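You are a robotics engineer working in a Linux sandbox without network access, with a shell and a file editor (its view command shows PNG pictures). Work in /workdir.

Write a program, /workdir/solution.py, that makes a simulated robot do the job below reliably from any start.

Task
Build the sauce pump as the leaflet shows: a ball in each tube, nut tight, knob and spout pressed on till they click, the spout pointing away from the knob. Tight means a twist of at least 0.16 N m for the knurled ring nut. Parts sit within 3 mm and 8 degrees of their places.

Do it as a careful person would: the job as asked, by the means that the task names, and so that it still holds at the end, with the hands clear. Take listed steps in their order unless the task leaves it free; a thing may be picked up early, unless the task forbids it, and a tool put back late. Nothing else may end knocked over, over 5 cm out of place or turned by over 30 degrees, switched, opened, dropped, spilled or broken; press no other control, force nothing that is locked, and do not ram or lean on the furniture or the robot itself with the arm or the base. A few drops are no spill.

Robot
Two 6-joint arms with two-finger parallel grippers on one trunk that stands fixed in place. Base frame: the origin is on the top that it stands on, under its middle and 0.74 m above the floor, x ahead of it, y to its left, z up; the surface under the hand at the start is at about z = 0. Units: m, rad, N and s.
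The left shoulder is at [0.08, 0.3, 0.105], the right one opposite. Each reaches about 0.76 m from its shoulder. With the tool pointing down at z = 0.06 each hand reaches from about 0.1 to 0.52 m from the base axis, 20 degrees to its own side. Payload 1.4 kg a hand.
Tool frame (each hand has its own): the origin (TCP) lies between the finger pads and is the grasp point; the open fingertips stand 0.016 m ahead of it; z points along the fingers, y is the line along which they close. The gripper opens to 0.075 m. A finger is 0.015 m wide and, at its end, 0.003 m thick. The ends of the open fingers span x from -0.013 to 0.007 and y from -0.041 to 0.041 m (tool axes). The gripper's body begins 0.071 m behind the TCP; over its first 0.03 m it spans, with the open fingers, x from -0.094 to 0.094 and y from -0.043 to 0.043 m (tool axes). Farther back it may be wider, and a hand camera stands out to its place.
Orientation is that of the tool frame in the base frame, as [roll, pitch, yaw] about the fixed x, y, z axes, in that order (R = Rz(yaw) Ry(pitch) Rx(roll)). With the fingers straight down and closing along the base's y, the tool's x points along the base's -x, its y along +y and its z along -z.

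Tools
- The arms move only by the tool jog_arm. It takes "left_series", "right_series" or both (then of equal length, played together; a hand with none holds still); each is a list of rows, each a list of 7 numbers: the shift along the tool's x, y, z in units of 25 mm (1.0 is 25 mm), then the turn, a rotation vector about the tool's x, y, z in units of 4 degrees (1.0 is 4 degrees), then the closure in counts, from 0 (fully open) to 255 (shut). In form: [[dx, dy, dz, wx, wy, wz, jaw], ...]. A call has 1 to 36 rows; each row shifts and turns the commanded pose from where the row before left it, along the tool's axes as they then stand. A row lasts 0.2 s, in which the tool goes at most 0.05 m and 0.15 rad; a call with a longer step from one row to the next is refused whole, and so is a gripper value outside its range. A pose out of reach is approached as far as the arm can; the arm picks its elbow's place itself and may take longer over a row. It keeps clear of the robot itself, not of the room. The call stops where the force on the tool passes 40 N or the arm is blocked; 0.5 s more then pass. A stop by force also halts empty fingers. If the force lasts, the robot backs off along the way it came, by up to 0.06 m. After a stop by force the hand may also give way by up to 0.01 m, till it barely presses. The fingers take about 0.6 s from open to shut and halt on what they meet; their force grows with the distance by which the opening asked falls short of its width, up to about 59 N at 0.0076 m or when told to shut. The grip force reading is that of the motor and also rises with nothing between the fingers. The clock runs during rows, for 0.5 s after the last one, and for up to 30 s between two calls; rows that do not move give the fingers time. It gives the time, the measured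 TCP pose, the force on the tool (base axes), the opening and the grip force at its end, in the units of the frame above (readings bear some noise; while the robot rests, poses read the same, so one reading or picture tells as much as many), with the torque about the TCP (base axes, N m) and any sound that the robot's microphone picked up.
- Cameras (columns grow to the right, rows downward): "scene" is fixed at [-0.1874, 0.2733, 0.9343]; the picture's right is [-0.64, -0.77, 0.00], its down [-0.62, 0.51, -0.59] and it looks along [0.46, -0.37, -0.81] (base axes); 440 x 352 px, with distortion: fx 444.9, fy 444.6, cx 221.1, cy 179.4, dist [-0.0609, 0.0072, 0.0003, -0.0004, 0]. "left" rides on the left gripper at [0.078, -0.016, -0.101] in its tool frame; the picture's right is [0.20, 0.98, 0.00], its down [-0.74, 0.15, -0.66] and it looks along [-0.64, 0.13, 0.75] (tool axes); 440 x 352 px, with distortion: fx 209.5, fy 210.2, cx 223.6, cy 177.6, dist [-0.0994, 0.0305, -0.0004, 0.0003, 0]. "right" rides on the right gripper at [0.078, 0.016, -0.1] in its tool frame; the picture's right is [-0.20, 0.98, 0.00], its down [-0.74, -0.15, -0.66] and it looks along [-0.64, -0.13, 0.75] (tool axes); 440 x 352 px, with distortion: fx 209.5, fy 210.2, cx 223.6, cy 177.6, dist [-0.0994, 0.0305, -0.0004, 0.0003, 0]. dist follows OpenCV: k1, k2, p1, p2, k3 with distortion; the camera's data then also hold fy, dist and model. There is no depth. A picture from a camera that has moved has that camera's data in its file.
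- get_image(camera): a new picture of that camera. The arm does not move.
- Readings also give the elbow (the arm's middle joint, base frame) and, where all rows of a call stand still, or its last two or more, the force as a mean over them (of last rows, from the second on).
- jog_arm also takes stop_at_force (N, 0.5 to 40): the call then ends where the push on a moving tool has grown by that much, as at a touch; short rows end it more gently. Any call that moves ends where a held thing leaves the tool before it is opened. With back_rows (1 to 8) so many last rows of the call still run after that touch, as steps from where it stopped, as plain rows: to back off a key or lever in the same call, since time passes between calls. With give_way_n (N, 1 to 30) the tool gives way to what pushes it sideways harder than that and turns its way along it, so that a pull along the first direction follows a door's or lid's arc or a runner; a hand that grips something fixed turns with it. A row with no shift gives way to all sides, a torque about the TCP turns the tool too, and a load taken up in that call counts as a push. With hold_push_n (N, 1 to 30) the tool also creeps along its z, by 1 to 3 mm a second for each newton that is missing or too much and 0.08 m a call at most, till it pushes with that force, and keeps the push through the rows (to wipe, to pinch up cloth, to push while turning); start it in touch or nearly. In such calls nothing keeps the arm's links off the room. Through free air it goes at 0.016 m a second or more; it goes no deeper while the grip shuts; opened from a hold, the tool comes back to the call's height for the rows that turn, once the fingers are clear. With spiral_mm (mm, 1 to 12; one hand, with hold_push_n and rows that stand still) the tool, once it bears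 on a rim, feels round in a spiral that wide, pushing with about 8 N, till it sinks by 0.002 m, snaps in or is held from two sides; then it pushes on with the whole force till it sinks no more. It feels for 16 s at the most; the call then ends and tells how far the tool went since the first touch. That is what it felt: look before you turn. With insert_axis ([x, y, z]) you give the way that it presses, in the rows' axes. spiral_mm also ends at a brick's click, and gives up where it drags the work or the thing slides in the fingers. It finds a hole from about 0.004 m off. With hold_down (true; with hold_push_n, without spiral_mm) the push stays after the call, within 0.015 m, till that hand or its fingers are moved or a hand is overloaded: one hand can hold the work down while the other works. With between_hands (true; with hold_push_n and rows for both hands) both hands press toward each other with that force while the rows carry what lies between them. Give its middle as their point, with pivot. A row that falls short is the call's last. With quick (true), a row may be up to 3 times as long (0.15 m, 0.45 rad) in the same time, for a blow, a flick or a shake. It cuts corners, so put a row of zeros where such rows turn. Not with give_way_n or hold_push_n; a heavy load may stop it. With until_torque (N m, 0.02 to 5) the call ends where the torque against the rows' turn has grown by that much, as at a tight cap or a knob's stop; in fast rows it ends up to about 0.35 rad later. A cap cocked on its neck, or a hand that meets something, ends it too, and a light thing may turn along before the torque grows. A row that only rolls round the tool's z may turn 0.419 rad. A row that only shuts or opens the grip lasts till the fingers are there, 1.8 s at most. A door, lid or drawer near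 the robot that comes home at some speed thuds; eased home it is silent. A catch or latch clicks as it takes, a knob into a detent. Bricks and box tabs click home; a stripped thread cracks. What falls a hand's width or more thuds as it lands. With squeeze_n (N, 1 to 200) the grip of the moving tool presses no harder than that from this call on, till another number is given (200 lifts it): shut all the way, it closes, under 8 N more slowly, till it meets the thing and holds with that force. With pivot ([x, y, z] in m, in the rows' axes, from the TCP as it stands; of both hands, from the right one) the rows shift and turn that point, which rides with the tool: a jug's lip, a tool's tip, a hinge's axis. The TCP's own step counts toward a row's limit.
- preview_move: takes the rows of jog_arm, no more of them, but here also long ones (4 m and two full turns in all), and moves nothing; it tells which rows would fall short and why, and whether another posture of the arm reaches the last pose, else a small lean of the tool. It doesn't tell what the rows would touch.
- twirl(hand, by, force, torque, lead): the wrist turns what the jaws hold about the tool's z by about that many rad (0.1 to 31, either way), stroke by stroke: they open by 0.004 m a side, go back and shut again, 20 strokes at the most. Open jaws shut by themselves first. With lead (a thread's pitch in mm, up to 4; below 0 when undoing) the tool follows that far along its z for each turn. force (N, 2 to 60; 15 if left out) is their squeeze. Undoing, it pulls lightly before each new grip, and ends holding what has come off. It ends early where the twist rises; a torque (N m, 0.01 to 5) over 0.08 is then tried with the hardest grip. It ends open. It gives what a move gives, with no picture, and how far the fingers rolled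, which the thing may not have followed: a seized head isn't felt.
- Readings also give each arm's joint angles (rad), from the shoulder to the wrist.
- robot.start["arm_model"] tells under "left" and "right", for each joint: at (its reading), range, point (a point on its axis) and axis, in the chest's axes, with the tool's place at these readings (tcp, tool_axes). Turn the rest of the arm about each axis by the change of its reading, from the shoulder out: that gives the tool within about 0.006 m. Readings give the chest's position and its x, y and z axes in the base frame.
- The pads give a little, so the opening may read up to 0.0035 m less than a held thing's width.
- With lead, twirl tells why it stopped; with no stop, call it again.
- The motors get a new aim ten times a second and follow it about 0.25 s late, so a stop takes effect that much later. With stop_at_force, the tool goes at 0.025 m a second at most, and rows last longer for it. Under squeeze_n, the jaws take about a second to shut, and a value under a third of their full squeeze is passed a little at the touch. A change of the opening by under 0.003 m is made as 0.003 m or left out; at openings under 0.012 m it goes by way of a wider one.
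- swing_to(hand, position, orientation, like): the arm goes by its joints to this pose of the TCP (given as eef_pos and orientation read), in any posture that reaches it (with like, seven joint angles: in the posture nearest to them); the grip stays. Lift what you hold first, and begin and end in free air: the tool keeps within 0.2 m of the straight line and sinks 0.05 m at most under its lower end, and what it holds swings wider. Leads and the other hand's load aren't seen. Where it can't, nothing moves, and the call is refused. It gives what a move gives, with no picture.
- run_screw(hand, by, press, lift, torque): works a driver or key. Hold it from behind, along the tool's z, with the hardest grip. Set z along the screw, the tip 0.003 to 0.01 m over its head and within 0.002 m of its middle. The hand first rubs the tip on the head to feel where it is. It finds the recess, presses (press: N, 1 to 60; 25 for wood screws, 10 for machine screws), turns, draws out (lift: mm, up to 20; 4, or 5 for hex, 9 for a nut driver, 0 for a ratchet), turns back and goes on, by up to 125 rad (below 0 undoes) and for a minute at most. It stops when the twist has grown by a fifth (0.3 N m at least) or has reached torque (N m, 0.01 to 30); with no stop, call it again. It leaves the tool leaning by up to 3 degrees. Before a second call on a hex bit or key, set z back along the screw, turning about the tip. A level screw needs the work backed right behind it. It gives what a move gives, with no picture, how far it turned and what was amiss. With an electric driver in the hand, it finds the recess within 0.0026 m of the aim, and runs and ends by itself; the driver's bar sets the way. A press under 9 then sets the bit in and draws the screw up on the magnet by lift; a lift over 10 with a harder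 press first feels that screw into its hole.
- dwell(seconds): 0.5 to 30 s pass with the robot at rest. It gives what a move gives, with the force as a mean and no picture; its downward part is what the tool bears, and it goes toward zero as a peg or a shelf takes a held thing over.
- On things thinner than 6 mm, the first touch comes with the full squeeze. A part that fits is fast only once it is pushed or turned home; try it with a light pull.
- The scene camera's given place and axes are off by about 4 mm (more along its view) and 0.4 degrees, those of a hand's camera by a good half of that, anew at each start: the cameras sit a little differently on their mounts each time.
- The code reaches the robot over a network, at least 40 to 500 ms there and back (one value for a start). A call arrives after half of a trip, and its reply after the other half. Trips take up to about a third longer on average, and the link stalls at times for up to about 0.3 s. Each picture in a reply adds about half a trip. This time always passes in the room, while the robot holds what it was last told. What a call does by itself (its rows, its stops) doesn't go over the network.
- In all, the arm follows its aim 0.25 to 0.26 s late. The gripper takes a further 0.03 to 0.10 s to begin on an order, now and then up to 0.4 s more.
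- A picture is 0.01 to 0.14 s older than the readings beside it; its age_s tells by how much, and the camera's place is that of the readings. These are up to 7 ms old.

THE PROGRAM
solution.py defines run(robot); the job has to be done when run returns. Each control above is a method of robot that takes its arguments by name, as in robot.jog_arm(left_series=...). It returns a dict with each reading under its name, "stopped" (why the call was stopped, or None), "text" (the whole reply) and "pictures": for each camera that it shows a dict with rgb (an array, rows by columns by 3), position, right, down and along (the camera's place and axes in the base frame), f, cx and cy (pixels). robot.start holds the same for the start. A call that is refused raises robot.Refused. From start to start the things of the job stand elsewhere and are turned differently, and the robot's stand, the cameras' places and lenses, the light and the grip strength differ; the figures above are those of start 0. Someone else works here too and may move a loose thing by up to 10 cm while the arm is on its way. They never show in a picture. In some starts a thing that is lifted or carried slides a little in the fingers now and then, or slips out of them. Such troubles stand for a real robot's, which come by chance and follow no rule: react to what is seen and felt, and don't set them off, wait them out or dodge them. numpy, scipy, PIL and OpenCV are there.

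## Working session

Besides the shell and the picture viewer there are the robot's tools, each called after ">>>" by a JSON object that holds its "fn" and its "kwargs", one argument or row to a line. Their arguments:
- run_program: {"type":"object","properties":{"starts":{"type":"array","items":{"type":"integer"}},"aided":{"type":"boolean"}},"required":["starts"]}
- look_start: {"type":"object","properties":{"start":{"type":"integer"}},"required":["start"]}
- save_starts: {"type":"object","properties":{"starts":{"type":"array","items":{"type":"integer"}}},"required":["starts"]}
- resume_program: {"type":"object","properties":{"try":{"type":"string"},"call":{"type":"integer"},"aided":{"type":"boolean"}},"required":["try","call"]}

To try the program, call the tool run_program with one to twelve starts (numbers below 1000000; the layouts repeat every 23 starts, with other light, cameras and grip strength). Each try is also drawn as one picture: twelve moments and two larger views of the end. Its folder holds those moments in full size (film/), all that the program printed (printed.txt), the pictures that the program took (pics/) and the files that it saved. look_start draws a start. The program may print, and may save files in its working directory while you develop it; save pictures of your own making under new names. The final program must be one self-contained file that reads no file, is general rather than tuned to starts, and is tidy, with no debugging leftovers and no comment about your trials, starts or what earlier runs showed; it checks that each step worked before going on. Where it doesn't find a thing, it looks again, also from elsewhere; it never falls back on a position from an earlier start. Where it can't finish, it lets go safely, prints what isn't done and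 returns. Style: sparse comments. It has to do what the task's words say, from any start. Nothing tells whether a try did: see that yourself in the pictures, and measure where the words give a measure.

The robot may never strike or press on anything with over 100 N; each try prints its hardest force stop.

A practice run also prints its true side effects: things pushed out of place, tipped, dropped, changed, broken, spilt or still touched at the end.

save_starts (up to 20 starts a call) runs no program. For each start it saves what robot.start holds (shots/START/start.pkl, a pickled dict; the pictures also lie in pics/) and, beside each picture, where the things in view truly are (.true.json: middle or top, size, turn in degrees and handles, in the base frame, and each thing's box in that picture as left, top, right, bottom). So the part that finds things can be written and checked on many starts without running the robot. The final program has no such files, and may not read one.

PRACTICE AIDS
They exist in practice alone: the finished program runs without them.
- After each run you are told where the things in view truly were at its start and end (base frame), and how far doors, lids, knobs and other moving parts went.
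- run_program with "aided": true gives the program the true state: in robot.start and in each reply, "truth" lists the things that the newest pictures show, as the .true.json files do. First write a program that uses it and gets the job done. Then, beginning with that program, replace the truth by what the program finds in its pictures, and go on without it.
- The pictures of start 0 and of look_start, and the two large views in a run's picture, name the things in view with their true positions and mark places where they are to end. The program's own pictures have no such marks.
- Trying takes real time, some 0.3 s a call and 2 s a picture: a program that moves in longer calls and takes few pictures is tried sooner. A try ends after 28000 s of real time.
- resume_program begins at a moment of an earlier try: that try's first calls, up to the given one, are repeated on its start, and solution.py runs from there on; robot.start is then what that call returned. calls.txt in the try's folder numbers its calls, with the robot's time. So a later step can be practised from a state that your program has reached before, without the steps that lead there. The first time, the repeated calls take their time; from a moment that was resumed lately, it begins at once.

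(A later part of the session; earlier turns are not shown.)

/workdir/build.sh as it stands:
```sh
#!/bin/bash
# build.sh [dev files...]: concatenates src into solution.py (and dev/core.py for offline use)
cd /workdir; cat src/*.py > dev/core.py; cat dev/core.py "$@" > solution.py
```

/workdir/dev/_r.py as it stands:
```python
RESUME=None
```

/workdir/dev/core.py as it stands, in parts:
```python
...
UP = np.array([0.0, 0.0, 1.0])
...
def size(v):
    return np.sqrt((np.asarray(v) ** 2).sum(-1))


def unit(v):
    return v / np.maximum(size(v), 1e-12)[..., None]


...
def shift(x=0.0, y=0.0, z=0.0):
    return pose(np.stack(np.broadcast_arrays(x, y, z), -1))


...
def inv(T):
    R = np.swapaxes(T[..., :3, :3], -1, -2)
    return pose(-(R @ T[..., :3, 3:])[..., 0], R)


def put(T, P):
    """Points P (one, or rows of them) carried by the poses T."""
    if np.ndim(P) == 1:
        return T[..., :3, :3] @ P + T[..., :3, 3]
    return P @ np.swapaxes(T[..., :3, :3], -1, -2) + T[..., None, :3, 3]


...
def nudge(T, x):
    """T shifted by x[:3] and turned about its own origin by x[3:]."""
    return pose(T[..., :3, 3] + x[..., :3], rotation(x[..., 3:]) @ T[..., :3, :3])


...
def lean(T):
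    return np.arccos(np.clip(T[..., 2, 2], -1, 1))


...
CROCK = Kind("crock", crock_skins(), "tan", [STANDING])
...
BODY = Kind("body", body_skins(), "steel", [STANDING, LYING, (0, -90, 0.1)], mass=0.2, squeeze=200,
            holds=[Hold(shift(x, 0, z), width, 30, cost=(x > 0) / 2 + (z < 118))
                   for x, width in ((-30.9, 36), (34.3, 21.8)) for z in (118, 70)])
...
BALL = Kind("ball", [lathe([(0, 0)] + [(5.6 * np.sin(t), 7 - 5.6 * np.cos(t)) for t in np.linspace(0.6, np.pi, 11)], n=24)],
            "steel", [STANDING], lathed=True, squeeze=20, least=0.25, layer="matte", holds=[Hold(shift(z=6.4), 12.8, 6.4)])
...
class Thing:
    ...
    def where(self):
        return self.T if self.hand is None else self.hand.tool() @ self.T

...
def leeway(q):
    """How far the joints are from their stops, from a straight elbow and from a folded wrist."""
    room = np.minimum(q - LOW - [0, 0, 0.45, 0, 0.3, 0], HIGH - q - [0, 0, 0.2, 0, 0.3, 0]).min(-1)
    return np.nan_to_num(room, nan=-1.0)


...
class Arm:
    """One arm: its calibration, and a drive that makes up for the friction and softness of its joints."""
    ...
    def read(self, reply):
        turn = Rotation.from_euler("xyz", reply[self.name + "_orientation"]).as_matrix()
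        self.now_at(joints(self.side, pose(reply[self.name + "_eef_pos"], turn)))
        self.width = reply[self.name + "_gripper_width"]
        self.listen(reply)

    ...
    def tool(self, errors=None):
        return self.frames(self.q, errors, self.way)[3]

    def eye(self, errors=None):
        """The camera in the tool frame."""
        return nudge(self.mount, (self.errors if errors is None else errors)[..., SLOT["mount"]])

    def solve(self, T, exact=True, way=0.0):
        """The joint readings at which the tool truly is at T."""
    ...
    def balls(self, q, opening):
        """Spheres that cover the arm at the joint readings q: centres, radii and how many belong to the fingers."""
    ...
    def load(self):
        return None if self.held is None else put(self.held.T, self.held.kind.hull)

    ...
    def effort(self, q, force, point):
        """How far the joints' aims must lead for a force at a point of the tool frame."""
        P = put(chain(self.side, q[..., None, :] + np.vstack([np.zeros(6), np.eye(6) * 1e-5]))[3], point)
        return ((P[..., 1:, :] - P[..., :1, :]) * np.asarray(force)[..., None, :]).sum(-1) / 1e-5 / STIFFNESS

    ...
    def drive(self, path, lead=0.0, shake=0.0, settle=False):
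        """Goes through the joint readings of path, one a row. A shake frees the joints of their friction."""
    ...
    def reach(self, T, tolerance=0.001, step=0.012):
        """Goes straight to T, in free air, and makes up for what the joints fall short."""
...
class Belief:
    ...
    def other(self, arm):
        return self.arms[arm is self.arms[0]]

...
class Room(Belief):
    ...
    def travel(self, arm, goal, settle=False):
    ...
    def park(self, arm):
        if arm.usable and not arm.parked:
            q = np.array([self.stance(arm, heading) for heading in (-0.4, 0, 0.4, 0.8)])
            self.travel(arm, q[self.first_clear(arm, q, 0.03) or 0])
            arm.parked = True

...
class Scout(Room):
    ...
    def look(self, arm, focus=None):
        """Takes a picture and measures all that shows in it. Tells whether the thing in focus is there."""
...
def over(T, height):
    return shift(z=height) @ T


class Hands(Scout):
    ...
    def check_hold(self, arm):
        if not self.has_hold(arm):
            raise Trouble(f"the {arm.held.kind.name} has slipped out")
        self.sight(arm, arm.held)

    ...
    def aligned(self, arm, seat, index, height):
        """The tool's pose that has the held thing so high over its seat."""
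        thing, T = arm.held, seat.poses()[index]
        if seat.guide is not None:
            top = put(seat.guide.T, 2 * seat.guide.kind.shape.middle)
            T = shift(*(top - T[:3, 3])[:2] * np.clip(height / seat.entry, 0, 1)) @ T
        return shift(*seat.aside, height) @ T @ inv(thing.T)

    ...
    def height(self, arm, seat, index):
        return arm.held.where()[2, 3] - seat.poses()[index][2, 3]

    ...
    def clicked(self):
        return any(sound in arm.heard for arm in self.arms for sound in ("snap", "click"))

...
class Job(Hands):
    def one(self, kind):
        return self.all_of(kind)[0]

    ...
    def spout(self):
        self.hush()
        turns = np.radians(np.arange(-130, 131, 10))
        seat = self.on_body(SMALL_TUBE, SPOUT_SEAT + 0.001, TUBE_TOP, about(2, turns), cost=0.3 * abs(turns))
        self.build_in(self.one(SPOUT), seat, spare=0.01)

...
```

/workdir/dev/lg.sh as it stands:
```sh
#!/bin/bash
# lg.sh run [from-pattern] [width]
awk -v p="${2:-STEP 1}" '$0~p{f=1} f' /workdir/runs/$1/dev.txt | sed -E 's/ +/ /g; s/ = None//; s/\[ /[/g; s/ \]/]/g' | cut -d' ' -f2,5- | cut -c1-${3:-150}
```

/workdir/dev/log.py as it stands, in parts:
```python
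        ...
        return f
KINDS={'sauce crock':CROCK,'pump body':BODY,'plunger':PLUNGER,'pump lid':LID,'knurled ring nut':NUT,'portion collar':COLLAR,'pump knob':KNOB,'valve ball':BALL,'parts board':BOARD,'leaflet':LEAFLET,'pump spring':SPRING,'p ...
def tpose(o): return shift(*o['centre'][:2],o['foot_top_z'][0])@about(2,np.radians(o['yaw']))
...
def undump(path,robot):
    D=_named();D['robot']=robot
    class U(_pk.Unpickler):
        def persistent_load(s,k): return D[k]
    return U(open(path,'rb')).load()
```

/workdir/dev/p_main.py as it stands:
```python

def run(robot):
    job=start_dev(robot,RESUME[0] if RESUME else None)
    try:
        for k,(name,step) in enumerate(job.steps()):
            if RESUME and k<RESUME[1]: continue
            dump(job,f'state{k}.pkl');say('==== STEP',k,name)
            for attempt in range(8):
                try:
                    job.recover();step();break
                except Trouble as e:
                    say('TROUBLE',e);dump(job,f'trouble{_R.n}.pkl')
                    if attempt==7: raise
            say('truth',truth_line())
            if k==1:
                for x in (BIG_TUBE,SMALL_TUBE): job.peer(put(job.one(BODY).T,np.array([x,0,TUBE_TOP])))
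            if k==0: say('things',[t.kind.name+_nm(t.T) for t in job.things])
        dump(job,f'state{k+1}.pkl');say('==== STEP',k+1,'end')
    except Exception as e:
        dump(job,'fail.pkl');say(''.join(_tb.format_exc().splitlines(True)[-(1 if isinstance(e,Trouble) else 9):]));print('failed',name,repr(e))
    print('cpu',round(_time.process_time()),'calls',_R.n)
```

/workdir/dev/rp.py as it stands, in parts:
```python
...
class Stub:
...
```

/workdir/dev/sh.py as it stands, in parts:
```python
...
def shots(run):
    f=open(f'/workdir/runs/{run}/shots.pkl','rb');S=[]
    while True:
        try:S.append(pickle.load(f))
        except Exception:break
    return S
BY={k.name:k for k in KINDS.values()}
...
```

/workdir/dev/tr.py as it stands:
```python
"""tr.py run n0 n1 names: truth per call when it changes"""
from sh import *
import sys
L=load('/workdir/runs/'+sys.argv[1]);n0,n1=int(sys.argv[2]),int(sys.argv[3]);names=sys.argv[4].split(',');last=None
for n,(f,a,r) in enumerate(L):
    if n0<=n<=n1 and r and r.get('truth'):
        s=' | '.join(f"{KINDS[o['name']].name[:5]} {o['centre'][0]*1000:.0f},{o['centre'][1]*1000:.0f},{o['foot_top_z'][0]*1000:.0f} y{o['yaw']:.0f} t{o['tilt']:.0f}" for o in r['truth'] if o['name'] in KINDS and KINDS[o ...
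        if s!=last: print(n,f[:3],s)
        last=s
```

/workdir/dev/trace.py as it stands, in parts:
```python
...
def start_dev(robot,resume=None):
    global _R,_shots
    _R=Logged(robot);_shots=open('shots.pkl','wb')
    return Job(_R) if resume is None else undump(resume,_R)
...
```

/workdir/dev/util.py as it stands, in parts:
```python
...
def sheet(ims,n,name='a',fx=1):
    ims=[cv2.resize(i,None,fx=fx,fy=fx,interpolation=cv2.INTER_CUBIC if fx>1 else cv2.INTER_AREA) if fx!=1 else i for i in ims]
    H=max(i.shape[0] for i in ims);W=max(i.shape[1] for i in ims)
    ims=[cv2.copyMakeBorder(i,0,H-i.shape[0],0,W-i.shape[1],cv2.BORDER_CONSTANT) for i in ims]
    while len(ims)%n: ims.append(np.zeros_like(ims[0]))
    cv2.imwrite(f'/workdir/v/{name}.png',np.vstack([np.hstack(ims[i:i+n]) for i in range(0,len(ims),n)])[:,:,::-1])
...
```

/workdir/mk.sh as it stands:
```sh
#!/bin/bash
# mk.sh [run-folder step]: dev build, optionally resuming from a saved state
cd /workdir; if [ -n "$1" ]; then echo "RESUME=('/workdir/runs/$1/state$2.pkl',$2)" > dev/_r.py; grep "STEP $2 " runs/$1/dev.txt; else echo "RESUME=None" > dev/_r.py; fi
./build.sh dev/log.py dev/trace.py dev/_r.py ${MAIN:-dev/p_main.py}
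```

```bash
cd /workdir && cat dev/sh.py | head -30; cat > dev/ie.py <<'E'
"""ie.py runs..: errors (depth, lateral, up; mm) of held thing's middle and of body's tube top, at first sink of each lower"""
from sh import *
import sys,re,glob
res={}
for run in sys.argv[1:]:
    L=load('/workdir/runs/'+run);S=shots(run);txt=open(f'/workdir/runs/{run}/dev.txt').read().splitlines();held=None
    for l in txt:
        w=l.split()
        if ' plan ' in l and '=' in l and '!!' not in l: kind=w[4]
        if '> lower' in l and 'seat' in l: held=kind
        if '> sink' in l and held:
            n=int(w[0]);s=[x for x in S if x[0]<=n][-1];tr=L[s[0]][2]['truth'];k=[k for k in KINDS.values() if k.name==held][0]
            base=CROCK if held=='body' else BODY
            try:
                b=[o for o in tr if KINDS.get(o['name']) is base][0];Tb=[T for nm,T in s[2] if nm==base.name][0]
                o=min([o for o in tr if KINDS.get(o['name']) is k],key=lambda o:-o['centre'][2])
                T=max([T for nm,T in s[2] if nm==held],key=lambda T:T[2,3])
            except Exception as e: held=None;continue
            d=unit(s[1][:2,2]);R=np.array([[d[0],d[1],0],[-d[1],d[0],0],[0,0,1]])
            mid=np.array([0,0,.0064]) if k is BALL else k.shape.middle
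            e=R@(put(T,mid)-o['centre'])*1000;eb=R@(put(Tb,base.shape.middle)-b['centre'])*1000
            res.setdefault(held,[]).append(f"{run[1:3]}.{run[9:]} {(e-eb).round(1)} b{eb.round(1)} t{o['tilt']:.0f}/{np.degrees(lean(T)):.0f}")
            held=None
for k,v in res.items():
    print(k)
    for i in range(0,len(v),3): print('  ',' | '.join(x.ljust(46) for x in v[i:i+3]))
E
dev/py ie.py 021_start4 021_start6 021_start7 021_start8 021_start9 021_start10 021_start11 020_start1 020_start3 020_start5 | sed 's/  */ /g;s/\[ /[/g'
```

```text
"""sh.py run n1 n2 ... : overlay of believed things on the pictures at those calls (last fit); -z crop zoom"""
from rp import *
import sys
def shots(run):
    f=open(f'/workdir/runs/{run}/shots.pkl','rb');S=[]
    while True:
        try:S.append(pickle.load(f))
        except Exception:break
    return S
BY={k.name:k for k in KINDS.values()}
class A0: pass
def mkview(pic,T):
    v=View.__new__(View);v.rgb=pic['rgb'];v.f=np.array([pic['f'],pic.get('fy',pic['f'])]);v.c=np.array([pic['cx'],pic['cy']]);v.k=np.asarray(pic['dist'],float);v.T=T;v.others=[];v.free=np.ones(v.rgb.shape[:2],bool);return v
if __name__=='__main__':
    a=sys.argv[1:];opt={x[1]:x[2:] for x in a if x[0]=='-'};a=[x for x in a if x[0]!='-']
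    run=a[0];L=load('/workdir/runs/'+run);S=shots(run);ims=[]
    fx=float(opt.get('x',1.5));box=[int(x) for x in opt['c'].split(',')] if 'c' in opt else None
    for n in map(int,a[1:]):
        pic=list(L[n][2]['pictures'].values())[0]
        s=[s for s in S if s[0]==n]
        if s and 'r' not in opt:
            s=s[0 if 'f' in opt else -1];v=mkview(pic,s[1]);im=overlay(v,[(BY[k].shape,T) for k,T in s[2]],fx)
        else: im=cv2.resize(pic['rgb'],None,fx=fx,fy=fx,interpolation=cv2.INTER_CUBIC)
        if box: im=im[int(box[1]*fx):int(box[3]*fx),int(box[0]*fx):int(box[2]*fx)]
        ims.append(label(im,n))
    sheet(ims,int(opt.get('n',2)))
body
 21.4 [1.3 -0. -1.3] b[-0. 0.4 0.8] t0/1 | 21.6 [-0.1 -0.5 -0.2] b[1.6 -0.5 0.3] t0/1 | 21.7 [4.7 -1. -0.7] b[-1.2 -1.6 0.6] t0/0 
 21.8 [0.9 -0.2 -0.2] b[-1.3 0.6 0.9] t0/0 | 21.9 [0.3 -0.5 -0.6] b[-0.4 1.2 0.2] t1/0 | 21.10 [0.7 -0.6 -0.6] b[-0.9 1.7 0.4] t0/0 
 21.11 [0.8 -0.2 -0.8] b[-1.4 0.3 0.5] t0/0 | 20.1 [-2.5 0.9 0.3] b[1.7 -1.2 0.7] t0/0 | 20.3 [0. 0.2 -0.2] b[1.1 -1. 0.5] t0/0 
 20.5 [-1.3 4.4 0.3] b[-4.5 -8.5 0.6] t0/0 
ball
 21.4 [1.4 -0.3 0. ] b[-0.1 1.2 0.2] t1/0 | 21.4 [2.5 -0.7 1.2] b[0.2 1.3 0.1] t15/0 | 21.6 [2.3 -0.1 -0.1] b[1.3 -0.2 -0.3] t9/1 
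 21.6 [0.4 0.5 0.4] b[1.2 0.1 -0.5] t2/0 | 21.7 [2. 0.6 0.2] b[3.7 1.5 0.2] t16/1 | 21.7 [-1.1 -0.2 1.9] b[4.2 0. 0.3] t2/1 
 21.8 [1. -0.8 -0.8] b[-0.5 0.7 1.1] t1/0 | 21.8 [0.9 -1.1 -1.6] b[-1.2 -1.1 1.3] t22/0 | 21.9 [1.6 0.5 1.3] b[-0.4 0.5 -0.4] t58/1 
 21.9 [0.5 1.2 -0.3] b[-0.1 0.5 -0.5] t0/0 | 21.10 [3.3 0.2 -0.6] b[-1.3 1.2 -0.1] t1/0 | 21.10 [0.8 0.1 -0.9] b[-0.7 -2.3 0. ] t2/0 
 21.11 [0.4 0.3 0.6] b[0.3 0.4 0.4] t4/0 | 21.11 [2.7 0.6 -0. ] b[-0.7 -0.7 0.3] t31/0 | 20.1 [0.7 -0. -1.4] b[-0.6 0.2 0.3] t10/0 
 20.1 [2.6 0.8 -0.4] b[-0.1 1.1 0.1] t6/0 | 20.3 [2.7 1.2 -1.4] b[0.4 -0.8 0.4] t7/0 | 20.3 [4.9 0.8 -2. ] b[-0.4 -0.5 0.4] t3/0 
 20.5 [1.2 0.6 -1.3] b[-3.5 -5.7 0.9] t0/0 | 20.5 [0.8 0.4 1.4] b[-6. -3.8 0.9] t95/0 
spring
 21.4 [-0.5 -0.4 -0.2] b[-0.1 1.1 0. ] t1/1 | 21.6 [-12.5 0.2 -5.3] b[0.9 -0.7 -0.5] t3/13 | 21.6 [0.7 1.1 2.3] b[0.3 -0.3 -0.6] t180/0 
 21.7 [-37.4 -4.4 -33.6] b[3.2 -0.3 0.5] t6/1 | 21.8 [-0.3 -0.5 -0.3] b[-1.1 0.5 1. ] t0/0 | 21.9 [1.3 -0.1 -1.7] b[0.1 0.8 -0.5] t0/1 
 21.10 [0.4 -0.3 0.1] b[-1.7 1.2 0. ] t0/1 | 21.11 [-1.5 0.1 -0.6] b[-0.3 0.5 0.3] t11/15 | 20.1 [-3.3 -0.6 -0.9] b[0.6 1.5 -0.1] t1/0 
 20.1 [-1.9 -0.2 -2.5] b[-1.2 1.4 -0.4] t3/0 | 20.1 [-1.7 0. -2.5] b[-0.8 1.4 -0.4] t3/0 | 20.3 [-0.5 0.1 -1.4] b[0.3 -0.9 0.4] t1/0 
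 20.5 [-3.7 0.6 1.8] b[-4.8 -6.5 0.8] t1/0 | 20.5 [-3.2 0.7 -13.6] b[-4.6 -6.3 1. ] t0/1
plunger
 21.4 [0.9 0.4 -0.5] b[0.1 1.2 -0. ] t0/0 | 21.6 [-0. -0.2 -1.1] b[0.2 1.1 -0.8] t3/0 | 21.8 [1. -0.4 -0.8] b[-1.4 1.2 0.8] t0/0 
 21.9 [1.7 -0. -1.2] b[-0.2 0.2 -0.1] t0/0 | 21.10 [1.7 -0.1 -0.1] b[-1.7 1.3 0.1] t1/0 | 21.11 [0.8 -1.2 -0.9] b[-0.8 1.1 -0. ] t0/0 
 20.1 [0.9 -0.2 0.8] b[-0.8 1.1 -0.4] t1/0 | 20.3 [2.1 1. -0.9] b[-0.1 -0.5 0.4] t0/0 | 20.5 [2.4 0.7 -1. ] b[-5.1 -6.3 0.9] t1/0 
lid
 21.4 [0.9 0.3 -0.9] b[-0.3 -1. 0. ] t1/0 | 21.6 [-0.2 -0.7 0.5] b[2.4 -0.5 -0.4] t0/0 | 21.8 [-0.2 0.6 -0.7] b[-1.4 -0.9 0.7] t0/0 
 21.9 [6.1 7.9 0.2] b[0.2 -0.8 -0.3] t0/1 | 21.10 [-0.3 -0.4 0.9] b[-0.8 -0.7 0.2] t1/0 | 21.11 [0.4 -0.3 -0.3] b[-1.1 -0.1 -0.1] t0/0 
 20.1 [2.5 0.6 0.4] b[-1.1 1. -0.4] t0/0 | 20.3 [-1. -0.5 1. ] b[0.7 0.3 0.4] t0/0 | 20.5 [1.3 0.1 0.6] b[2.5 -7.8 0.9] t0/0 
nut
 21.4 [1.9 -0. -0.7] b[0.1 0.6 -0.1] t0/0 | 21.6 [-0.1 -0.2 -0.6] b[2. 0.8 -0.3] t0/0 | 21.8 [1.8 -0.2 -1.1] b[-1.3 0.9 0.7] t0/0 
 21.9 [0.4 0.4 -1.1] b[0.3 -0.1 -0.1] t0/0 | 21.10 [1.1 0.9 -1. ] b[-1. 0.7 0.4] t1/0 | 21.11 [0.6 -0.2 -0.8] b[-0.2 0.9 -0.1] t1/0 
 20.1 [1. 1. -0.3] b[-0.3 -1. -0.3] t0/0 | 20.3 [1.5 0.8 -0.7] b[0.5 -0.6 0.4] t0/1 | 20.5 [2.1 0.8 -1. ] b[-5.1 -6.9 1.1] t0/0 
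collar
 21.4 [0.3 0.8 -1.6] b[1.2 0.1 0.1] t1/1 | 21.4 [-0.7 1.1 -0.8] b[1.1 0. 0.2] t1/1 | 21.6 [3.1 0.4 -1.9] b[0.2 -0.3 0.7] t2/1 
 21.6 [1.8 -0.3 -1. ] b[-0.4 0. 0.8] t2/1 | 21.8 [-1.2 0.5 -1.1] b[0.4 -0.1 0.9] t2/0 | 21.8 [1.9 0.9 -2.4] b[0.2 -0.4 0.9] t2/0 
 21.9 [1.1 1.6 -1.1] b[-1.2 -1. 0.3] t1/1 | 21.9 [1.8 0.8 -0.1] b[-2.1 -0.5 0.3] t1/1 | 21.10 [-0.3 0.4 -0.8] b[0.4 0.8 0.1] t2/1 
 21.10 [1.6 -0.7 -1.4] b[-0.5 -0.6 0. ] t1/0 | 21.11 [-2.2 -0.7 1. ] b[-0.2 1.7 -0.8] t1/1 | 21.11 [0.1 -0.4 -0. ] b[-0.5 1.3 -0.6] t1/1 
 20.1 [-0.9 -0.2 2.1] b[0.4 2. -1.5] t1/1 | 20.1 [-0.1 -0.9 1.5] b[0.4 2.6 -1.5] t1/0 | 20.3 [-0.5 1. -0.6] b[0.8 -1.4 0.6] t2/1 
 20.3 [0.5 1.2 -1.3] b[1.1 -1. 0.8] t1/0 | 20.5 [0.5 -0.1 -0.8] b[-4.5 -5.9 1.2] t1/1 | 20.5 [0.6 -0.1 -1.4] b[-4.5 -6. 1.7] t1/1 
knob
 21.4 [-1.1 -0. -1.1] b[1.2 -0.3 0.2] t1/0 | 21.6 [-0.1 -0.2 -0.3] b[-0. -0.1 0.8] t1/1 | 21.8 [-1.1 0.2 -1.5] b[0.4 -0.4 0.9] t0/0 
 21.9 [-1.3 1.5 0.3] b[-1.9 -1.5 0.3] t1/1 | 21.10 [-2. -0.6 0.8] b[0.3 1.2 0. ] t0/0 | 21.11 [-1.1 -1. 0.2] b[-0.6 1.2 -0.4] t1/1 
 20.1 [-1. -0.1 2.1] b[0.4 1.6 -1.4] t0/0 | 20.3 [-1.2 0.3 -0.2] b[1.1 -1. 1.2] t0/1 | 20.5 [0. -0. -0.6] b[-4.7 -6.2 2.1] t1/1 
spout
 21.6 [-2.5 -0.2 0.1] b[-0.2 2.7 0.5] t4/1 | 21.6 [-3.2 -0.5 -0.5] b[0.7 3. 0.5] t5/1 | 21.6 [-2.6 0.1 0.1] b[1.2 2.1 0.5] t5/1 
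 21.6 [-2.3 -0.6 -0.2] b[0.7 3.1 0.5] t5/1 | 21.6 [-1.9 1.3 1.1] b[0.2 1.9 0.5] t2/1 | 21.8 [5.9 11.5 -4.1] b[1.2 0.5 0.9] t10/0 
 21.9 [1. 0.6 -1.3] b[-2.7 1. 0.3] t1/1 | 21.10 [-0.9 -0.8 0.1] b[0.9 -0. 0. ] t1/0 | 21.11 [-1. 0.1 0.5] b[0.3 3.5 -0.4] t1/0 
 21.11 [-2.5 -0.1 1.3] b[2.1 4.1 -0.4] t0/1 | 21.11 [-1.9 -0.4 1.5] b[1.2 4.4 -0.4] t1/1 | 21.11 [-3.2 0.4 2.2] b[1.7 3.6 -0.4] t0/0 
 21.11 [-2.8 1. 1.6] b[1.9 3.4 -0.4] t1/1 | 21.11 [-3.1 1. 1.6] b[1.8 3.6 -0.4] t1/1 | 21.11 [-3.3 0.5 1.4] b[2.2 3.3 -0.4] t1/1 
 21.11 [-3.1 0.4 1.4] b[2.4 3.6 -0.4] t1/1 | 20.3 [0.6 -0.2 -1.1] b[-1.1 -0.7 1.4] t1/0 
```

```bash
cd /workdir && cat > dev/sl.py <<'E'
"""sl.py runs..: true centre of held thing in camera-derived tool frame at each look from the lift till first sink"""
from sh import *
import sys
for run in sys.argv[1:]:
    L=load('/workdir/runs/'+run);S={s[0]:s for s in shots(run)};txt=open(f'/workdir/runs/{run}/dev.txt').read().splitlines();held=None;out=[]
    A={n:Arm(Stub(L),n) for n in('left','right')}
    for l in txt:
        w=l.split()
        if '> pick' in l: held=w[6];seq=[];arm=w[5]
        if held and 'look' in l and 'held T' in l and int(w[0]) in S:
            s=S[int(w[0])];tr=L[s[0]][2]['truth'];k=BY[held]
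            T=s[1]@inv(A[arm].mount);c=[o for o in tr if KINDS.get(o['name']) is k]
            if c:
                o=min(c,key=lambda o:size(o['centre']-T[:3,3]));seq.append((s[0],put(inv(T),np.array(o['centre']))*1000,o['tilt']))
        if held and ('> sink' in l or 'TROUBLE' in l):
            if len(seq)>1:
                d=[(n,p-seq[0][1],t) for n,p,t in seq[1:]]
                if max(size(x[1]) for x in d)>3.5: out.append(held+' '+' '.join(f"{n}:{p.round().astype(int)}t{t:.0f}" for n,p,t in d[:4]))
            held=None
    print(run,*out,sep='\n   ')
E
dev/py sl.py 021_start4 021_start6 021_start7 021_start8 021_start9 021_start10 021_start11 020_start1 020_start3 020_start5 020_start8| sed 's/  */ /g;s/\[ /[/g'
```

```text
021_start4
 lid 187:[-1 -3 -2]t1 189:[-2 -4 -1]t1 191:[-1 -3 -1]t0
 lid 228:[0 -1 4]t2 232:[0 -1 5]t1 237:[0 -1 4]t1 241:[0 0 5]t1
021_start6
 nut 424:[0 -3 -1]t1 428:[1 -2 -2]t1 432:[0 -3 -2]t1 437:[1 -2 -2]t1
 spout 801:[0 4 1]t2 805:[0 3 1]t1 810:[0 4 1]t1 815:[0 4 2]t4
021_start7
 body 57:[-2 7 -1]t3
 ball 123:[7 0 -2]t15 126:[7 0 -2]t16
 ball 147:[1 -2 2]t1 152:[1 -3 3]t1 156:[0 -3 2]t2
 spring 176:[3 1 1]t1
 plunger 234:[1 -3 3]t3
021_start8
021_start9
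 lid 300:[5 -1 -1]t1 303:[5 -2 -1]t0 305:[5 -2 -1]t0
 lid 373:[7 -3 2]t2 376:[7 -2 3]t1 381:[6 -2 3]t1 383:[7 -2 3]t1
021_start10
 ball 126:[-2 2 -1]t2 131:[-2 2 -2]t1 134:[-2 2 -2]t2
 collar 436:[1 -3 -1]t1 439:[1 -4 -1]t2
 collar 459:[2 2 -1]t1 464:[2 2 -1]t1 468:[2 3 -2]t1 470:[2 3 -1]t1
021_start11
 spring 172:[-1 -3 -1]t1 174:[-2 -3 0]t1 176:[-2 -3 0]t8 178:[-2 -3 -1]t11
 collar 519:[2 -3 1]t2 524:[1 -3 1]t1
 collar 551:[1 -3 -1]t1 556:[0 -3 -1]t1 561:[0 -3 -1]t1 563:[1 -3 -2]t1
020_start1
020_start3
020_start5
 body 65:[0 5 0]t0 68:[1 5 0]t0 70:[1 4 0]t0 75:[1 4 0]t0
 ball 107:[-6 -4 0]t1 109:[-6 -4 0]t0
 ball 132:[-2 -5 3]t95 135:[-2 -5 2]t95 137:[-2 -5 2]t95
 plunger 223:[2 3 -1]t1 228:[2 4 0]t1 233:[2 4 -1]t1 238:[2 3 -1]t1
 lid 257:[6 -1 -2]t3 262:[8 0 -1]t5 267:[8 0 -2]t1 270:[7 0 -1]t0
 nut 303:[1 6 0]t1 306:[1 6 -1]t1 311:[1 6 -1]t0 316:[1 6 -1]t0
 collar 560:[2 8 -2]t1 565:[3 8 -1]t0 570:[2 8 -1]t1 574:[2 8 -1]t1
 collar 608:[-2 -4 2]t1 613:[-2 -4 2]t1 618:[-3 -4 2]t1 623:[-3 -4 2]t1
020_start8
 body 59:[-4 0 2]t2 63:[-4 0 2]t0
 ball 103:[3 -6 -1]t8 108:[3 -7 -1]t8
```

```bash
cd /workdir && dev/lg.sh 021_start9 "STEP 6" 150 | awk '$1<=412' | grep -v -E "height|> sink" | sed -E 's/(leaf|boar|knob|plun|nut|coll|spou)[+-][0-9]+ //g; s/bias.*//' | cut -c1-110 | head -70;  dev/py tr.py 021_start9 287 412 lid | cut -d' ' -f1,4- | awk 'NR%3==1' | paste - - - - | head -20
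```

```text
287 ==== STEP 6 lid
287 plan lid seat = (left T[2.8 -49.8 20.]l175y-0 . 0.014 spare 79) T[2.8 -49.8 20.]l175y-0
287 > pick left lid T[2.8 -49.8 20.]l175y-0 . 0.014
290 look left lid = True lid+78/1.7mm
291 reach T[333.8 295.7 41.9]l175y-158 0.002 miss [0.5 0.3 1.5] 
292 look left lid = True lid+76/0.8mm
294 reach T[335.5 296.4 19.9]l175y-158 0.001 miss [-0.7 -0.4 0.2] 
295 look left lid = True lid+74/0.7mm
296 set_jaw 0 200 w 2.5
298 look left lid = True lid+71/0.2mm held T[-0.3 -49.8 20.6]l175y0
298 plan lid seat = (left T[2.2 -49.8 20.6]l175y0 . 0.000 spare 7) T[2.2 -49.8 20.6]l175y0
298 > lower left spare 7
300 look left lid = True croc+63 lid+69/0.1mm held T[-0.2 -49.8 20.6]l175y0
302 reach T[391.3 128.7 46.5]l175y119 0.002 miss [0.1 1. 0.6] 
303 look left lid = True croc+62 lid+70/0.1mm held T[-0.2 -49.7 20.6]l174y0
304 reach T[391.3 128.6 25.6]l174y119 0.002 miss [0.4 -0.1 0.8] 
305 look left lid = True croc+61 lid+71/0.1mm held T[-0.1 -49.8 20.6]l174y0
306 sink left spare 7 0 0.003 = True
306 sink left spare 7 0 0.006 = True
306 > release left 0.022
307 set_jaw 0.022 w 22.4
309 look left lid = True croc+70 lid+73/1.1mm
309 plan lid seat = (left T[3.7 -49.8 20.3]l170y-0 . 0.014 spare 87) T[3.7 -49.8 20.3]l170y-0
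309 > pick left lid T[3.7 -49.8 20.3]l170y-0 . 0.014
311 look left lid = True croc+68 lid+70/0.7mm
313 reach T[389.8 134.6 42.]l170y118 0.002 miss [0.8 -0.8 0.8] 
314 look left lid = True croc+67 lid+66/0.4mm
315 reach T[391.7 130.9 20.3]l170y118 0.001 miss [0.6 -1.1 0.] 
316 look left lid = True croc+64 lid+64/0.2mm
317 set_jaw 0 200 w 2.5
319 look left lid = True croc+67 lid+67/0.1mm held T[-0.7 -49.8 21.]l170y0
319 plan lid seat = (left T[4.3 -49.7 20.8]l170y-0 . 0.000 spare 101) T[4.3 -49.7 20.8]l170y-0
319 > lower left spare 101
321 look left lid = True croc+70 lid+65/0.0mm held T[-0.7 -49.7 21.]l170y0
323 reach T[338.5 137. 46.8]l170y123 0.002 miss [-1.8 0.4 -0.2] 
324 look left lid = True croc+71 lid+65/0.1mm held T[-0.7 -49.7 21.1]l170y0
326 reach T[338.5 137. 25.9]l170y123 0.002 miss [0. 0.5 1.5] 
327 look left lid = True croc+75 lid+68/0.2mm held T[-0.7 -49.7 21.2]l170y0
328 sink left spare 101 0 0.003 = True
329 sink left spare 101 0 0.006 = True
329 > release left 0.022
330 set_jaw 0.022 w 22.4
332 look left lid = True croc+71 lid+72/1.5mm
332 plan lid seat = (left T[3.7 -49.8 20.3]l170y-0 . 0.014 spare 28) T[3.7 -49.8 20.3]l170y-0
332 > pick left lid T[3.7 -49.8 20.3]l170y-0 . 0.014
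334 look left lid = True croc+68 lid+73/0.2mm
335 reach T[337.3 139.6 42.]l170y123 0.002 miss [0. 0.5 1.1] 
336 look left lid = True croc+75 lid+70/0.2mm
337 reach T[339.5 136.2 20.3]l170y123 0.001 miss [0.5 -0. -1.2] 
338 look left lid = True croc+74 lid+59/0.5mm
339 set_jaw 0 200 w 2.5
341 look left lid = True croc+70 lid+64/0.2mm held T[-0.2 -49.8 22.]l170y-0
341 plan lid seat = (left T[4.1 -49.7 21.8]l170y-0 . 0.000 spare 61) T[4.1 -49.7 21.8]l170y-0
341 > lower left spare 61
343 look left lid = True croc+71 lid+66/0.0mm held T[-0.2 -49.8 22.]l170y0
344 reach T[319.3 166.9 47.7]l170y134 0.002 miss [1.1 -0.6 1.2] 
345 look left lid = True croc+72 lid+68/0.0mm held T[-0.2 -49.8 22.]l170y0
346 reach T[319.3 166.9 26.7]l170y134 0.002 miss [0.1 0.6 -0.] 
347 look left lid = True croc+77 lid+67/0.1mm held T[-0.1 -49.8 22.1]l170y0
348 sink left spare 61 0 0.003 = True
349 sink left spare 61 0 0.006 = True
349 > release left 0.022
350 set_jaw 0.022 w 22.4
352 look left lid = True croc+81 lid+70/1.6mm
352 plan lid seat = (right T[-5.1 49.8 21.8]l145y-0 . 0.014 seat 0) T[-5.1 49.8 21.8]l145y-0
352 > pick right lid T[-5.1 49.8 21.8]l145y-0 . 0.014
355 look right lid = True croc+38 lid+48/0.7mm
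357 reach T[264. 82.8 39.8]l145y134 0.002 miss [-1.7 -0.3 0.2] 
358 look right lid = True lid+52/0.6mm
362 reach T[264.1 82.9 39.8]l145y134 0.002 miss [1.2 0.2 2.] 
287 357,253,0 y-158 t0	298 357,252,26 y-158 t0	302 347,105,25 y118 t0	318 348,108,24 y118 t0
323 301,110,24 y123 t1	328 299,111,0 y123 t1	340 298,112,25 y123 t1	346 286,134,4 y134 t1
350 286,135,0 y134 t0	368 283,137,0 y134 t0	372 239,-119,211 y-1 t2	375 238,-120,209 y-1 t1
379 238,-120,143 y-1 t1	384 239,-121,144 y-1 t0	387 239,-121,143 y-1 t0	391 240,-121,137 y0 t1
394 240,-121,138 y0 t1	397 238,-121,137 y-1 t1	401 230,-120,142 y-1 t0	405 230,-121,142 y0 t0
409 230,-120,113 y0 t0			
```

```bash
cd /workdir && dev/py - <<'E'
from sh import *
j=undump('/workdir/runs/021_start11/trouble775.pkl',None)
a=j.arms[1];sp=a.held;b=j.one(BODY)
T=a.tool();print(T.round(3))
for h in (0,-.01,-.02):
    q=a.solve(over(T,h))[None];c,r,nf=a.balls(q,a.width)
    for t in j.built:
        P=put(t.T,t.kind.points);d=cKDTree(P).query(c[0])[0]-r;i=d.argmin()
        if d[i]<.02: print(h,t.kind.name,round(d[i]*1000,1),(put(inv(over(T,h)),c[0,i])*1000).round())
print(sp.where()[:3,3])
L=load('/workdir/runs/021_start11')
for n in list(range(632,652))+[786,793,1722-2]:
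    f,x,r=L[n]
    if f=='jog_arm': print(n,len(x['right_series']),r['right_ft_force'],r['right_wrist_torque'],[o['foot_top_z'][0] for o in r['truth'] if o['name']=='pump spout'])
im=cv2.imread('/workdir/runs/021_start11/film/06_1578s.png')[:,:,::-1];print(im.shape)
im2=cv2.imread('/workdir/runs/021_start11/film/11_4647s.png')[:,:,::-1]
h,w=im.shape[:2]
sheet([i[int(h*.15):int(h*.6),int(w*.45):int(w*.8)] for i in (im,im2)],2,fx=3.5)
E
```

```text
[[-0.058  0.985 -0.162  0.325]
 [ 0.377  0.172  0.91  -0.147]
 [ 0.925 -0.009 -0.381  0.159]
 [ 0.     0.     0.     1.   ]]
0 body 8.1 [-9. 16. 14.]
-0.01 crock 17.8 [-26.  18. -17.]
-0.01 body 3.6 [ -9. -16.  11.]
-0.01 lid 16.3 [-26.  18. -17.]
-0.02 crock 7.8 [-26.  18. -17.]
-0.02 body 3.5 [ -4. -16.   7.]
-0.02 lid 6.6 [-27.  20. -24.]
[ 0.324 -0.146  0.14 ]
632 34 [-1.2, 0.2, 0.6] [-0.04, -0.1, 0.06] [0.144]
634 9 [-2.3, 1.1, -1.0] [-0.09, -0.02, -0.01] [0.139]
635 9 [-1.9, 0.1, -3.0] [0.08, -0.04, -0.02] [0.139]
636 9 [-4.2, 2.0, -1.6] [-0.02, -0.05, -0.05] [0.141]
637 9 [0.4, -0.9, -0.9] [-0.04, -0.04, -0.03] [0.14]
639 7 [0.6, -0.2, 2.3] [-0.28, -0.08, 0.01] [0.134]
640 17 [-1.4, 1.5, 0.7] [-0.04, 0.01, -0.02] [0.131]
641 7 [-1.3, -1.7, 0.0] [-0.13, 0.02, 0.1] [0.132]
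642 17 [0.1, -0.5, 1.2] [-0.06, 0.01, -0.02] [0.131]
643 7 [-0.6, -1.0, 0.8] [-0.1, 0.0, -0.01] [0.131]
644 7 [0.1, -2.0, 4.1] [-0.38, 0.01, 0.1] [0.132]
645 17 [3.2, -2.2, 1.7] [-0.15, 0.07, -0.06] [0.131]
646 7 [2.5, -3.8, 7.0] [-0.75, 0.08, 0.34] [0.131]
647 17 [0.6, -2.7, 1.9] [-0.09, 0.06, -0.03] [0.131]
648 7 [2.5, -3.1, 6.7] [-0.95, 0.05, 0.28] [0.131]
649 17 [0.2, 0.1, 3.5] [-0.28, 0.03, 0.03] [0.131]
650 7 [1.1, -1.1, 6.5] [-0.95, 0.01, 0.25] [0.131]
651 6 [-0.7, -0.1, -3.1] [0.06, -0.02, 0.0] [0.14]
786 36 [-6.3, 1.3, -1.2] [0.05, -0.08, -0.02] [0.136]
793 9 [0.3, 0.4, -2.1] [0.0, 0.03, -0.01] [0.14]
1720 9 [-4.4, 0.8, 2.5] [-0.32, 0.04, 0.0] [0.141]
(400, 640, 3)
```

```bash
cd /workdir && dev/py - <<'E'
from sh import *
L=load('/workdir/runs/021_start11')
for n in [632,637,639,644,648,650,793]:
    f,x,r=L[n]
    if f=='jog_arm': print(n,r['right_joint angles'],r['right_elbow'],r['right_eef_pos'])
print(L[650][2]['text'][-600:])
L=load('/workdir/runs/021_start6')
for n in [938,939,941,943,945]:
    f,x,r=L[n]
    if f=='jog_arm': print(n,r['left_joint angles'],r['left_eef_pos'],r['left_ft_force'],r['left_wrist_torque'])
E
```

```text
632 [-0.038, 0.297, 0.0, 1.902, 1.368, 0.471, 1.089] [0.157, -0.3039, 0.357] [0.3312, -0.1444, 0.166]
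637 [-0.042, 0.311, 0.0, 1.922, 1.368, 0.454, 1.063] [0.1598, -0.3039, 0.356] [0.3289, -0.1449, 0.1622]
639 [-0.04, 0.312, 0.0, 1.944, 1.326, 0.44, 1.073] [0.1608, -0.304, 0.3562] [0.3296, -0.144, 0.1574]
644 [-0.047, 0.323, 0.0, 1.953, 1.321, 0.435, 1.075] [0.164, -0.305, 0.3551] [0.3302, -0.1452, 0.1538]
648 [-0.045, 0.326, 0.0, 1.944, 1.33, 0.452, 1.073] [0.1642, -0.305, 0.355] [0.3296, -0.1457, 0.1524]
650 [-0.049, 0.326, 0.0, 1.95, 1.332, 0.445, 1.068] [0.165, -0.3052, 0.3551] [0.3295, -0.1466, 0.1526]
793 [-0.028, 0.337, 0.0, 1.915, 1.403, 0.44, 1.04] [0.167, -0.3032, 0.3541] [0.3264, -0.1406, 0.1612]
t_joint angles: [-0.403, -0.384, 0.0, 1.623, 1.454, 1.567, -0.002]
left_elbow: [-0.0132, 0.2691, 0.35]
right_eef_pos: [0.3295, -0.1466, 0.1526]
right_orientation: [-3.127, -1.176, 1.717]
right_ft_force: [1.1, -1.1, 6.5]
right_wrist_torque: [-0.95, 0.01, 0.25]
right_gripper_width: 0.0289
right_gripper_force: 49.6
right_joint angles: [-0.049, 0.326, 0.0, 1.95, 1.332, 0.445, 1.068]
right_elbow: [0.165, -0.3052, 0.3551]
right joints allow a turn about the tool's z of: [0.873, -3.316]
chest position: [-0.0001, 0.0, 0.105]
chest axes: [[1.0, 0.0, 0.0001], [0.0, 1.0, -0.0001], [-0.0001, 0.0001, 1.0]]
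938 [0.948, 0.534, 0.0, 1.506, 0.897, 0.538, 1.899] [0.1825, -0.1524, 0.1567] [-0.5, 1.5, 0.8] [0.1, -0.06, -0.01]
939 [0.948, 0.534, 0.0, 1.522, 0.857, 0.508, 1.899] [0.182, -0.1538, 0.1587] [1.4, -0.6, 2.8] [0.22, -0.09, 0.03]
941 [0.946, 0.534, 0.0, 1.525, 0.852, 0.501, 1.899] [0.1823, -0.1534, 0.1591] [3.4, -1.7, 2.9] [0.21, -0.08, 0.03]
943 [0.946, 0.536, 0.0, 1.517, 0.867, 0.508, 1.894] [0.1823, -0.1533, 0.1587] [6.0, -3.5, 3.0] [0.3, -0.2, 0.04]
945 [0.948, 0.536, 0.0, 1.522, 0.859, 0.503, 1.897] [0.1819, -0.1534, 0.1588] [4.0, -1.4, 3.2] [0.36, -0.2, 0.02]
```

View /workdir/v/a.png

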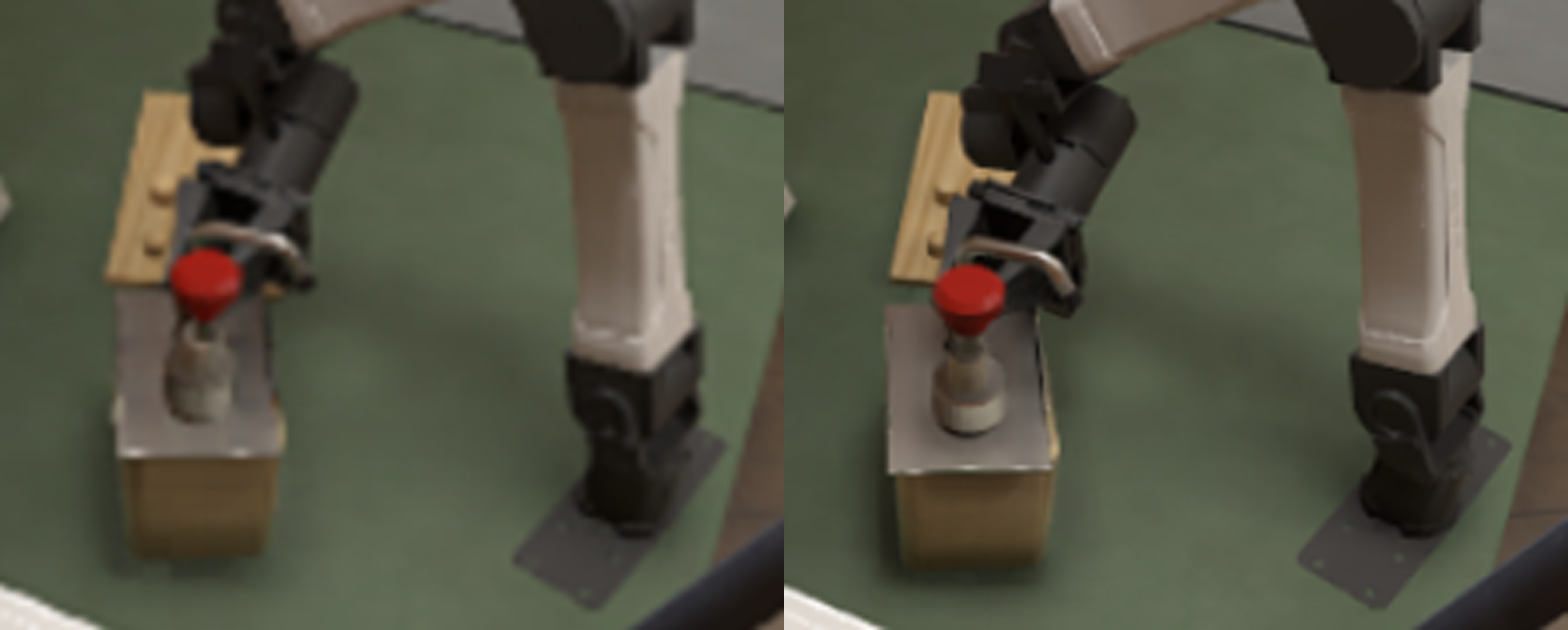

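```bash
cd /workdir && cat > dev/p_exp.py <<'E'

def run(robot):
    job=start_dev(robot,RESUME[0])
    def tz():
        o=[o for o in _R.last if o['name']=='pump spout'][0];b=[o for o in _R.last if o['name']=='pump body']
        return f"{o['centre'][0]*1000:.0f},{o['centre'][1]*1000:.0f},{o['foot_top_z'][0]*1000:.0f}y{o['yaw']:.0f}t{o['tilt']}"+(f"/b{b[0]['centre'][0]*1000:.0f},{b[0]['centre'][1]*1000:.0f}t{b[0]['tilt']}" if b else '')
    def lower(arm,seat,index):
        s=job;s.park(s.other(arm))
        s.travel(arm,arm.solve(s.aligned(arm,seat,index,seat.clear+.012)));s.check_hold(arm)
        a=np.linspace(0,2*np.pi,17)[1:];z=0*a
        plans={'push':[(f,np.zeros((6,6))) for f in (3,6,9,12)],
               'twist':[(4,np.c_[z,z,z,z,z,t*np.sin(a)]) for t in (.1,.2,.3)],
               'tilt':[(4,np.c_[z,z,z,t*np.cos(a)*np.sin(a/2),t*np.sin(a)*np.sin(a/2),z]) for t in (.04,.07,.1)],
               'rose':[(4,np.c_[t*np.cos(a)*np.sin(2*a),t*np.sin(a)*np.sin(2*a),z,z,z,z]) for t in (.003,.005,.007)]}
        for name in ['twist','tilt','rose','push','twist','tilt','rose']:
            for _ in range(2):
                arm.reach(s.aligned(arm,seat,index,seat.entry+.005),.001);s.look(arm)
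            arm.drive(arm.solve(np.array([s.aligned(arm,seat,index,h) for h in np.linspace(seat.entry+.003,.005,9)])),shake=1.5)
            out=[name,tz()]
            for f,X in plans[name]:
                h=s.height(arm,seat,index)
                if h<.005: break
                W=s.aligned(arm,seat,index,h);c=shift(*(W@arm.held.T)[:3,3]+[0,0,.008])
                path=arm.solve(c@nudge(np.eye(4),X)@inv(c)@W)
                if not leeway(path).min()>-.25: out.append('limit');continue
                arm.drive(path,arm.effort(path,-f*UP,arm.held.T[:3,3]),shake=1.5)
                out.append(f'{f}N {tz()} h{s.height(arm,seat,index)*1000:.0f}')
            print(*out)
            if s.clicked(): print('clicked');raise KeyError
            arm.drive(arm.solve(np.array([s.aligned(arm,seat,index,h) for h in np.linspace(s.height(arm,seat,index),seat.entry+.008,9)])),shake=1.5)
        raise KeyError
    job.lower=lower
    try: job.spout()
    except KeyError: pass
E
MAIN=dev/p_exp.py ./mk.sh 021_start11 13
```

```text
 620 1460.3  80.3  ==== STEP 13 spout on
```

>>> {"fn": "resume_program", "kwargs": {
  "try": "021_start11",
  "call": 620,
  "aided": true
}}

```text
start 11: the program ran to its end; ended at 1702 s after 86 calls; force stops 0; side effects: pump spout is still touched; picture: runs/022_start11/film.png
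truly, at the start (base frame, m): sauce crock middle [0.306, -0.118, 0.055], turned 134.0 degrees; pump body middle [0.135, -0.007, 0.065], turned -31.0 degrees; valve ball middle [0.454, -0.286, 0.017], turned -130.0 degrees; pump spring middle [0.372, -0.503, 0.025], turned -125.0 degrees; plunger middle [0.295, 0.098, 0.058], turned -52.0 degrees; pump lid middle [0.297, 0.295, 0.009], turned -152.0 degrees; portion collar middle [0.595, -0.306, 0.007], turned 127.0 degrees; portion collar middle [0.568, -0.455, 0.017], turned -85.0 degrees; knurled ring nut middle [0.204, 0.098, 0.012], turned 25.0 degrees; pump knob middle [0.294, -0.281, 0.016], turned 62.0 degrees; pump spout middle [0.213, -0.366, 0.013], turned -177.0 degrees; parts board middle [0.492, -0.383, 0.014], turned -57.0 degrees; leaflet middle [0.637, -0.03, 0.133], turned -73.0 degrees
truly, at the end (base frame, m): sauce crock middle [0.308, -0.11, 0.055], turned 120.0 degrees; pump body middle [0.308, -0.112, 0.073], turned -61.0 degrees; plunger middle [0.293, -0.085, 0.148], turned -82.0 degrees; pump lid middle [0.308, -0.11, 0.119], turned -61.0 degrees; portion collar middle [0.294, -0.085, 0.153], turned 167.0 degrees; portion collar middle [0.293, -0.085, 0.166], turned -53.0 degrees; knurled ring nut middle [0.293, -0.085, 0.134], turned -8.0 degrees; pump knob middle [0.293, -0.085, 0.209], turned 43.0 degrees; pump spout middle [0.298, -0.149, 0.179], turned -168.0 degrees; parts board middle [0.493, -0.378, 0.014], turned -58.0 degrees; leaflet middle [0.637, -0.03, 0.133], turned -73.0 degrees
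twist 296,-149,140y-167t1/b306,-118t0 4N 296,-149,140y-167t1/b306,-118t0 h8 4N 296,-149,140y-167t1/b306,-118t0 h3
tilt 297,-149,140y-167t1/b308,-112t0 4N 297,-149,140y-167t1/b308,-112t0 h15 4N 297,-149,140y-167t1/b308,-112t0 h3
rose 298,-150,140y-167t1/b308,-112t0 4N 298,-150,140y-167t1/b308,-112t0 h17 4N 298,-150,140y-167t1/b308,-112t0 h17 4N 298,-150,140y-167t1/b308,-112t0 h5
push 297,-150,140y-167t1/b308,-112t0 3N 297,-150,140y-167t1/b308,-112t0 h18 6N 297,-150,140y-167t1/b308,-112t0 h16 9N 297,-150,140y-167t1/b308,-112t0 h16 12N 297,-150,140y-167t1/b308,-112t0 h15
twist 298,-151,140y-167t1/b308,-111t0 4N 298,-151,140y-167t1/b308,-111t0 h7 4N 298,-151,140y-167t1/b308,-111t0 h1
tilt 297,-150,140y-167t1/b308,-112t0 4N 297,-150,140y-167t1/b308,-112t0 h17 4N 297,-150,140y-167t1/b308,-112t0 h6 4N 297,-150,140y-167t1/b308,-112t0 h1
rose 298,-149,140y-167t1/b308,-112t0 4N 298,-149,140y-167t1/b308,-112t0 h18 4N 298,-149,140y-167t1/b308,-112t0 h18 4N 298,-149,140y-167t1/b308,-112t0 h15
```

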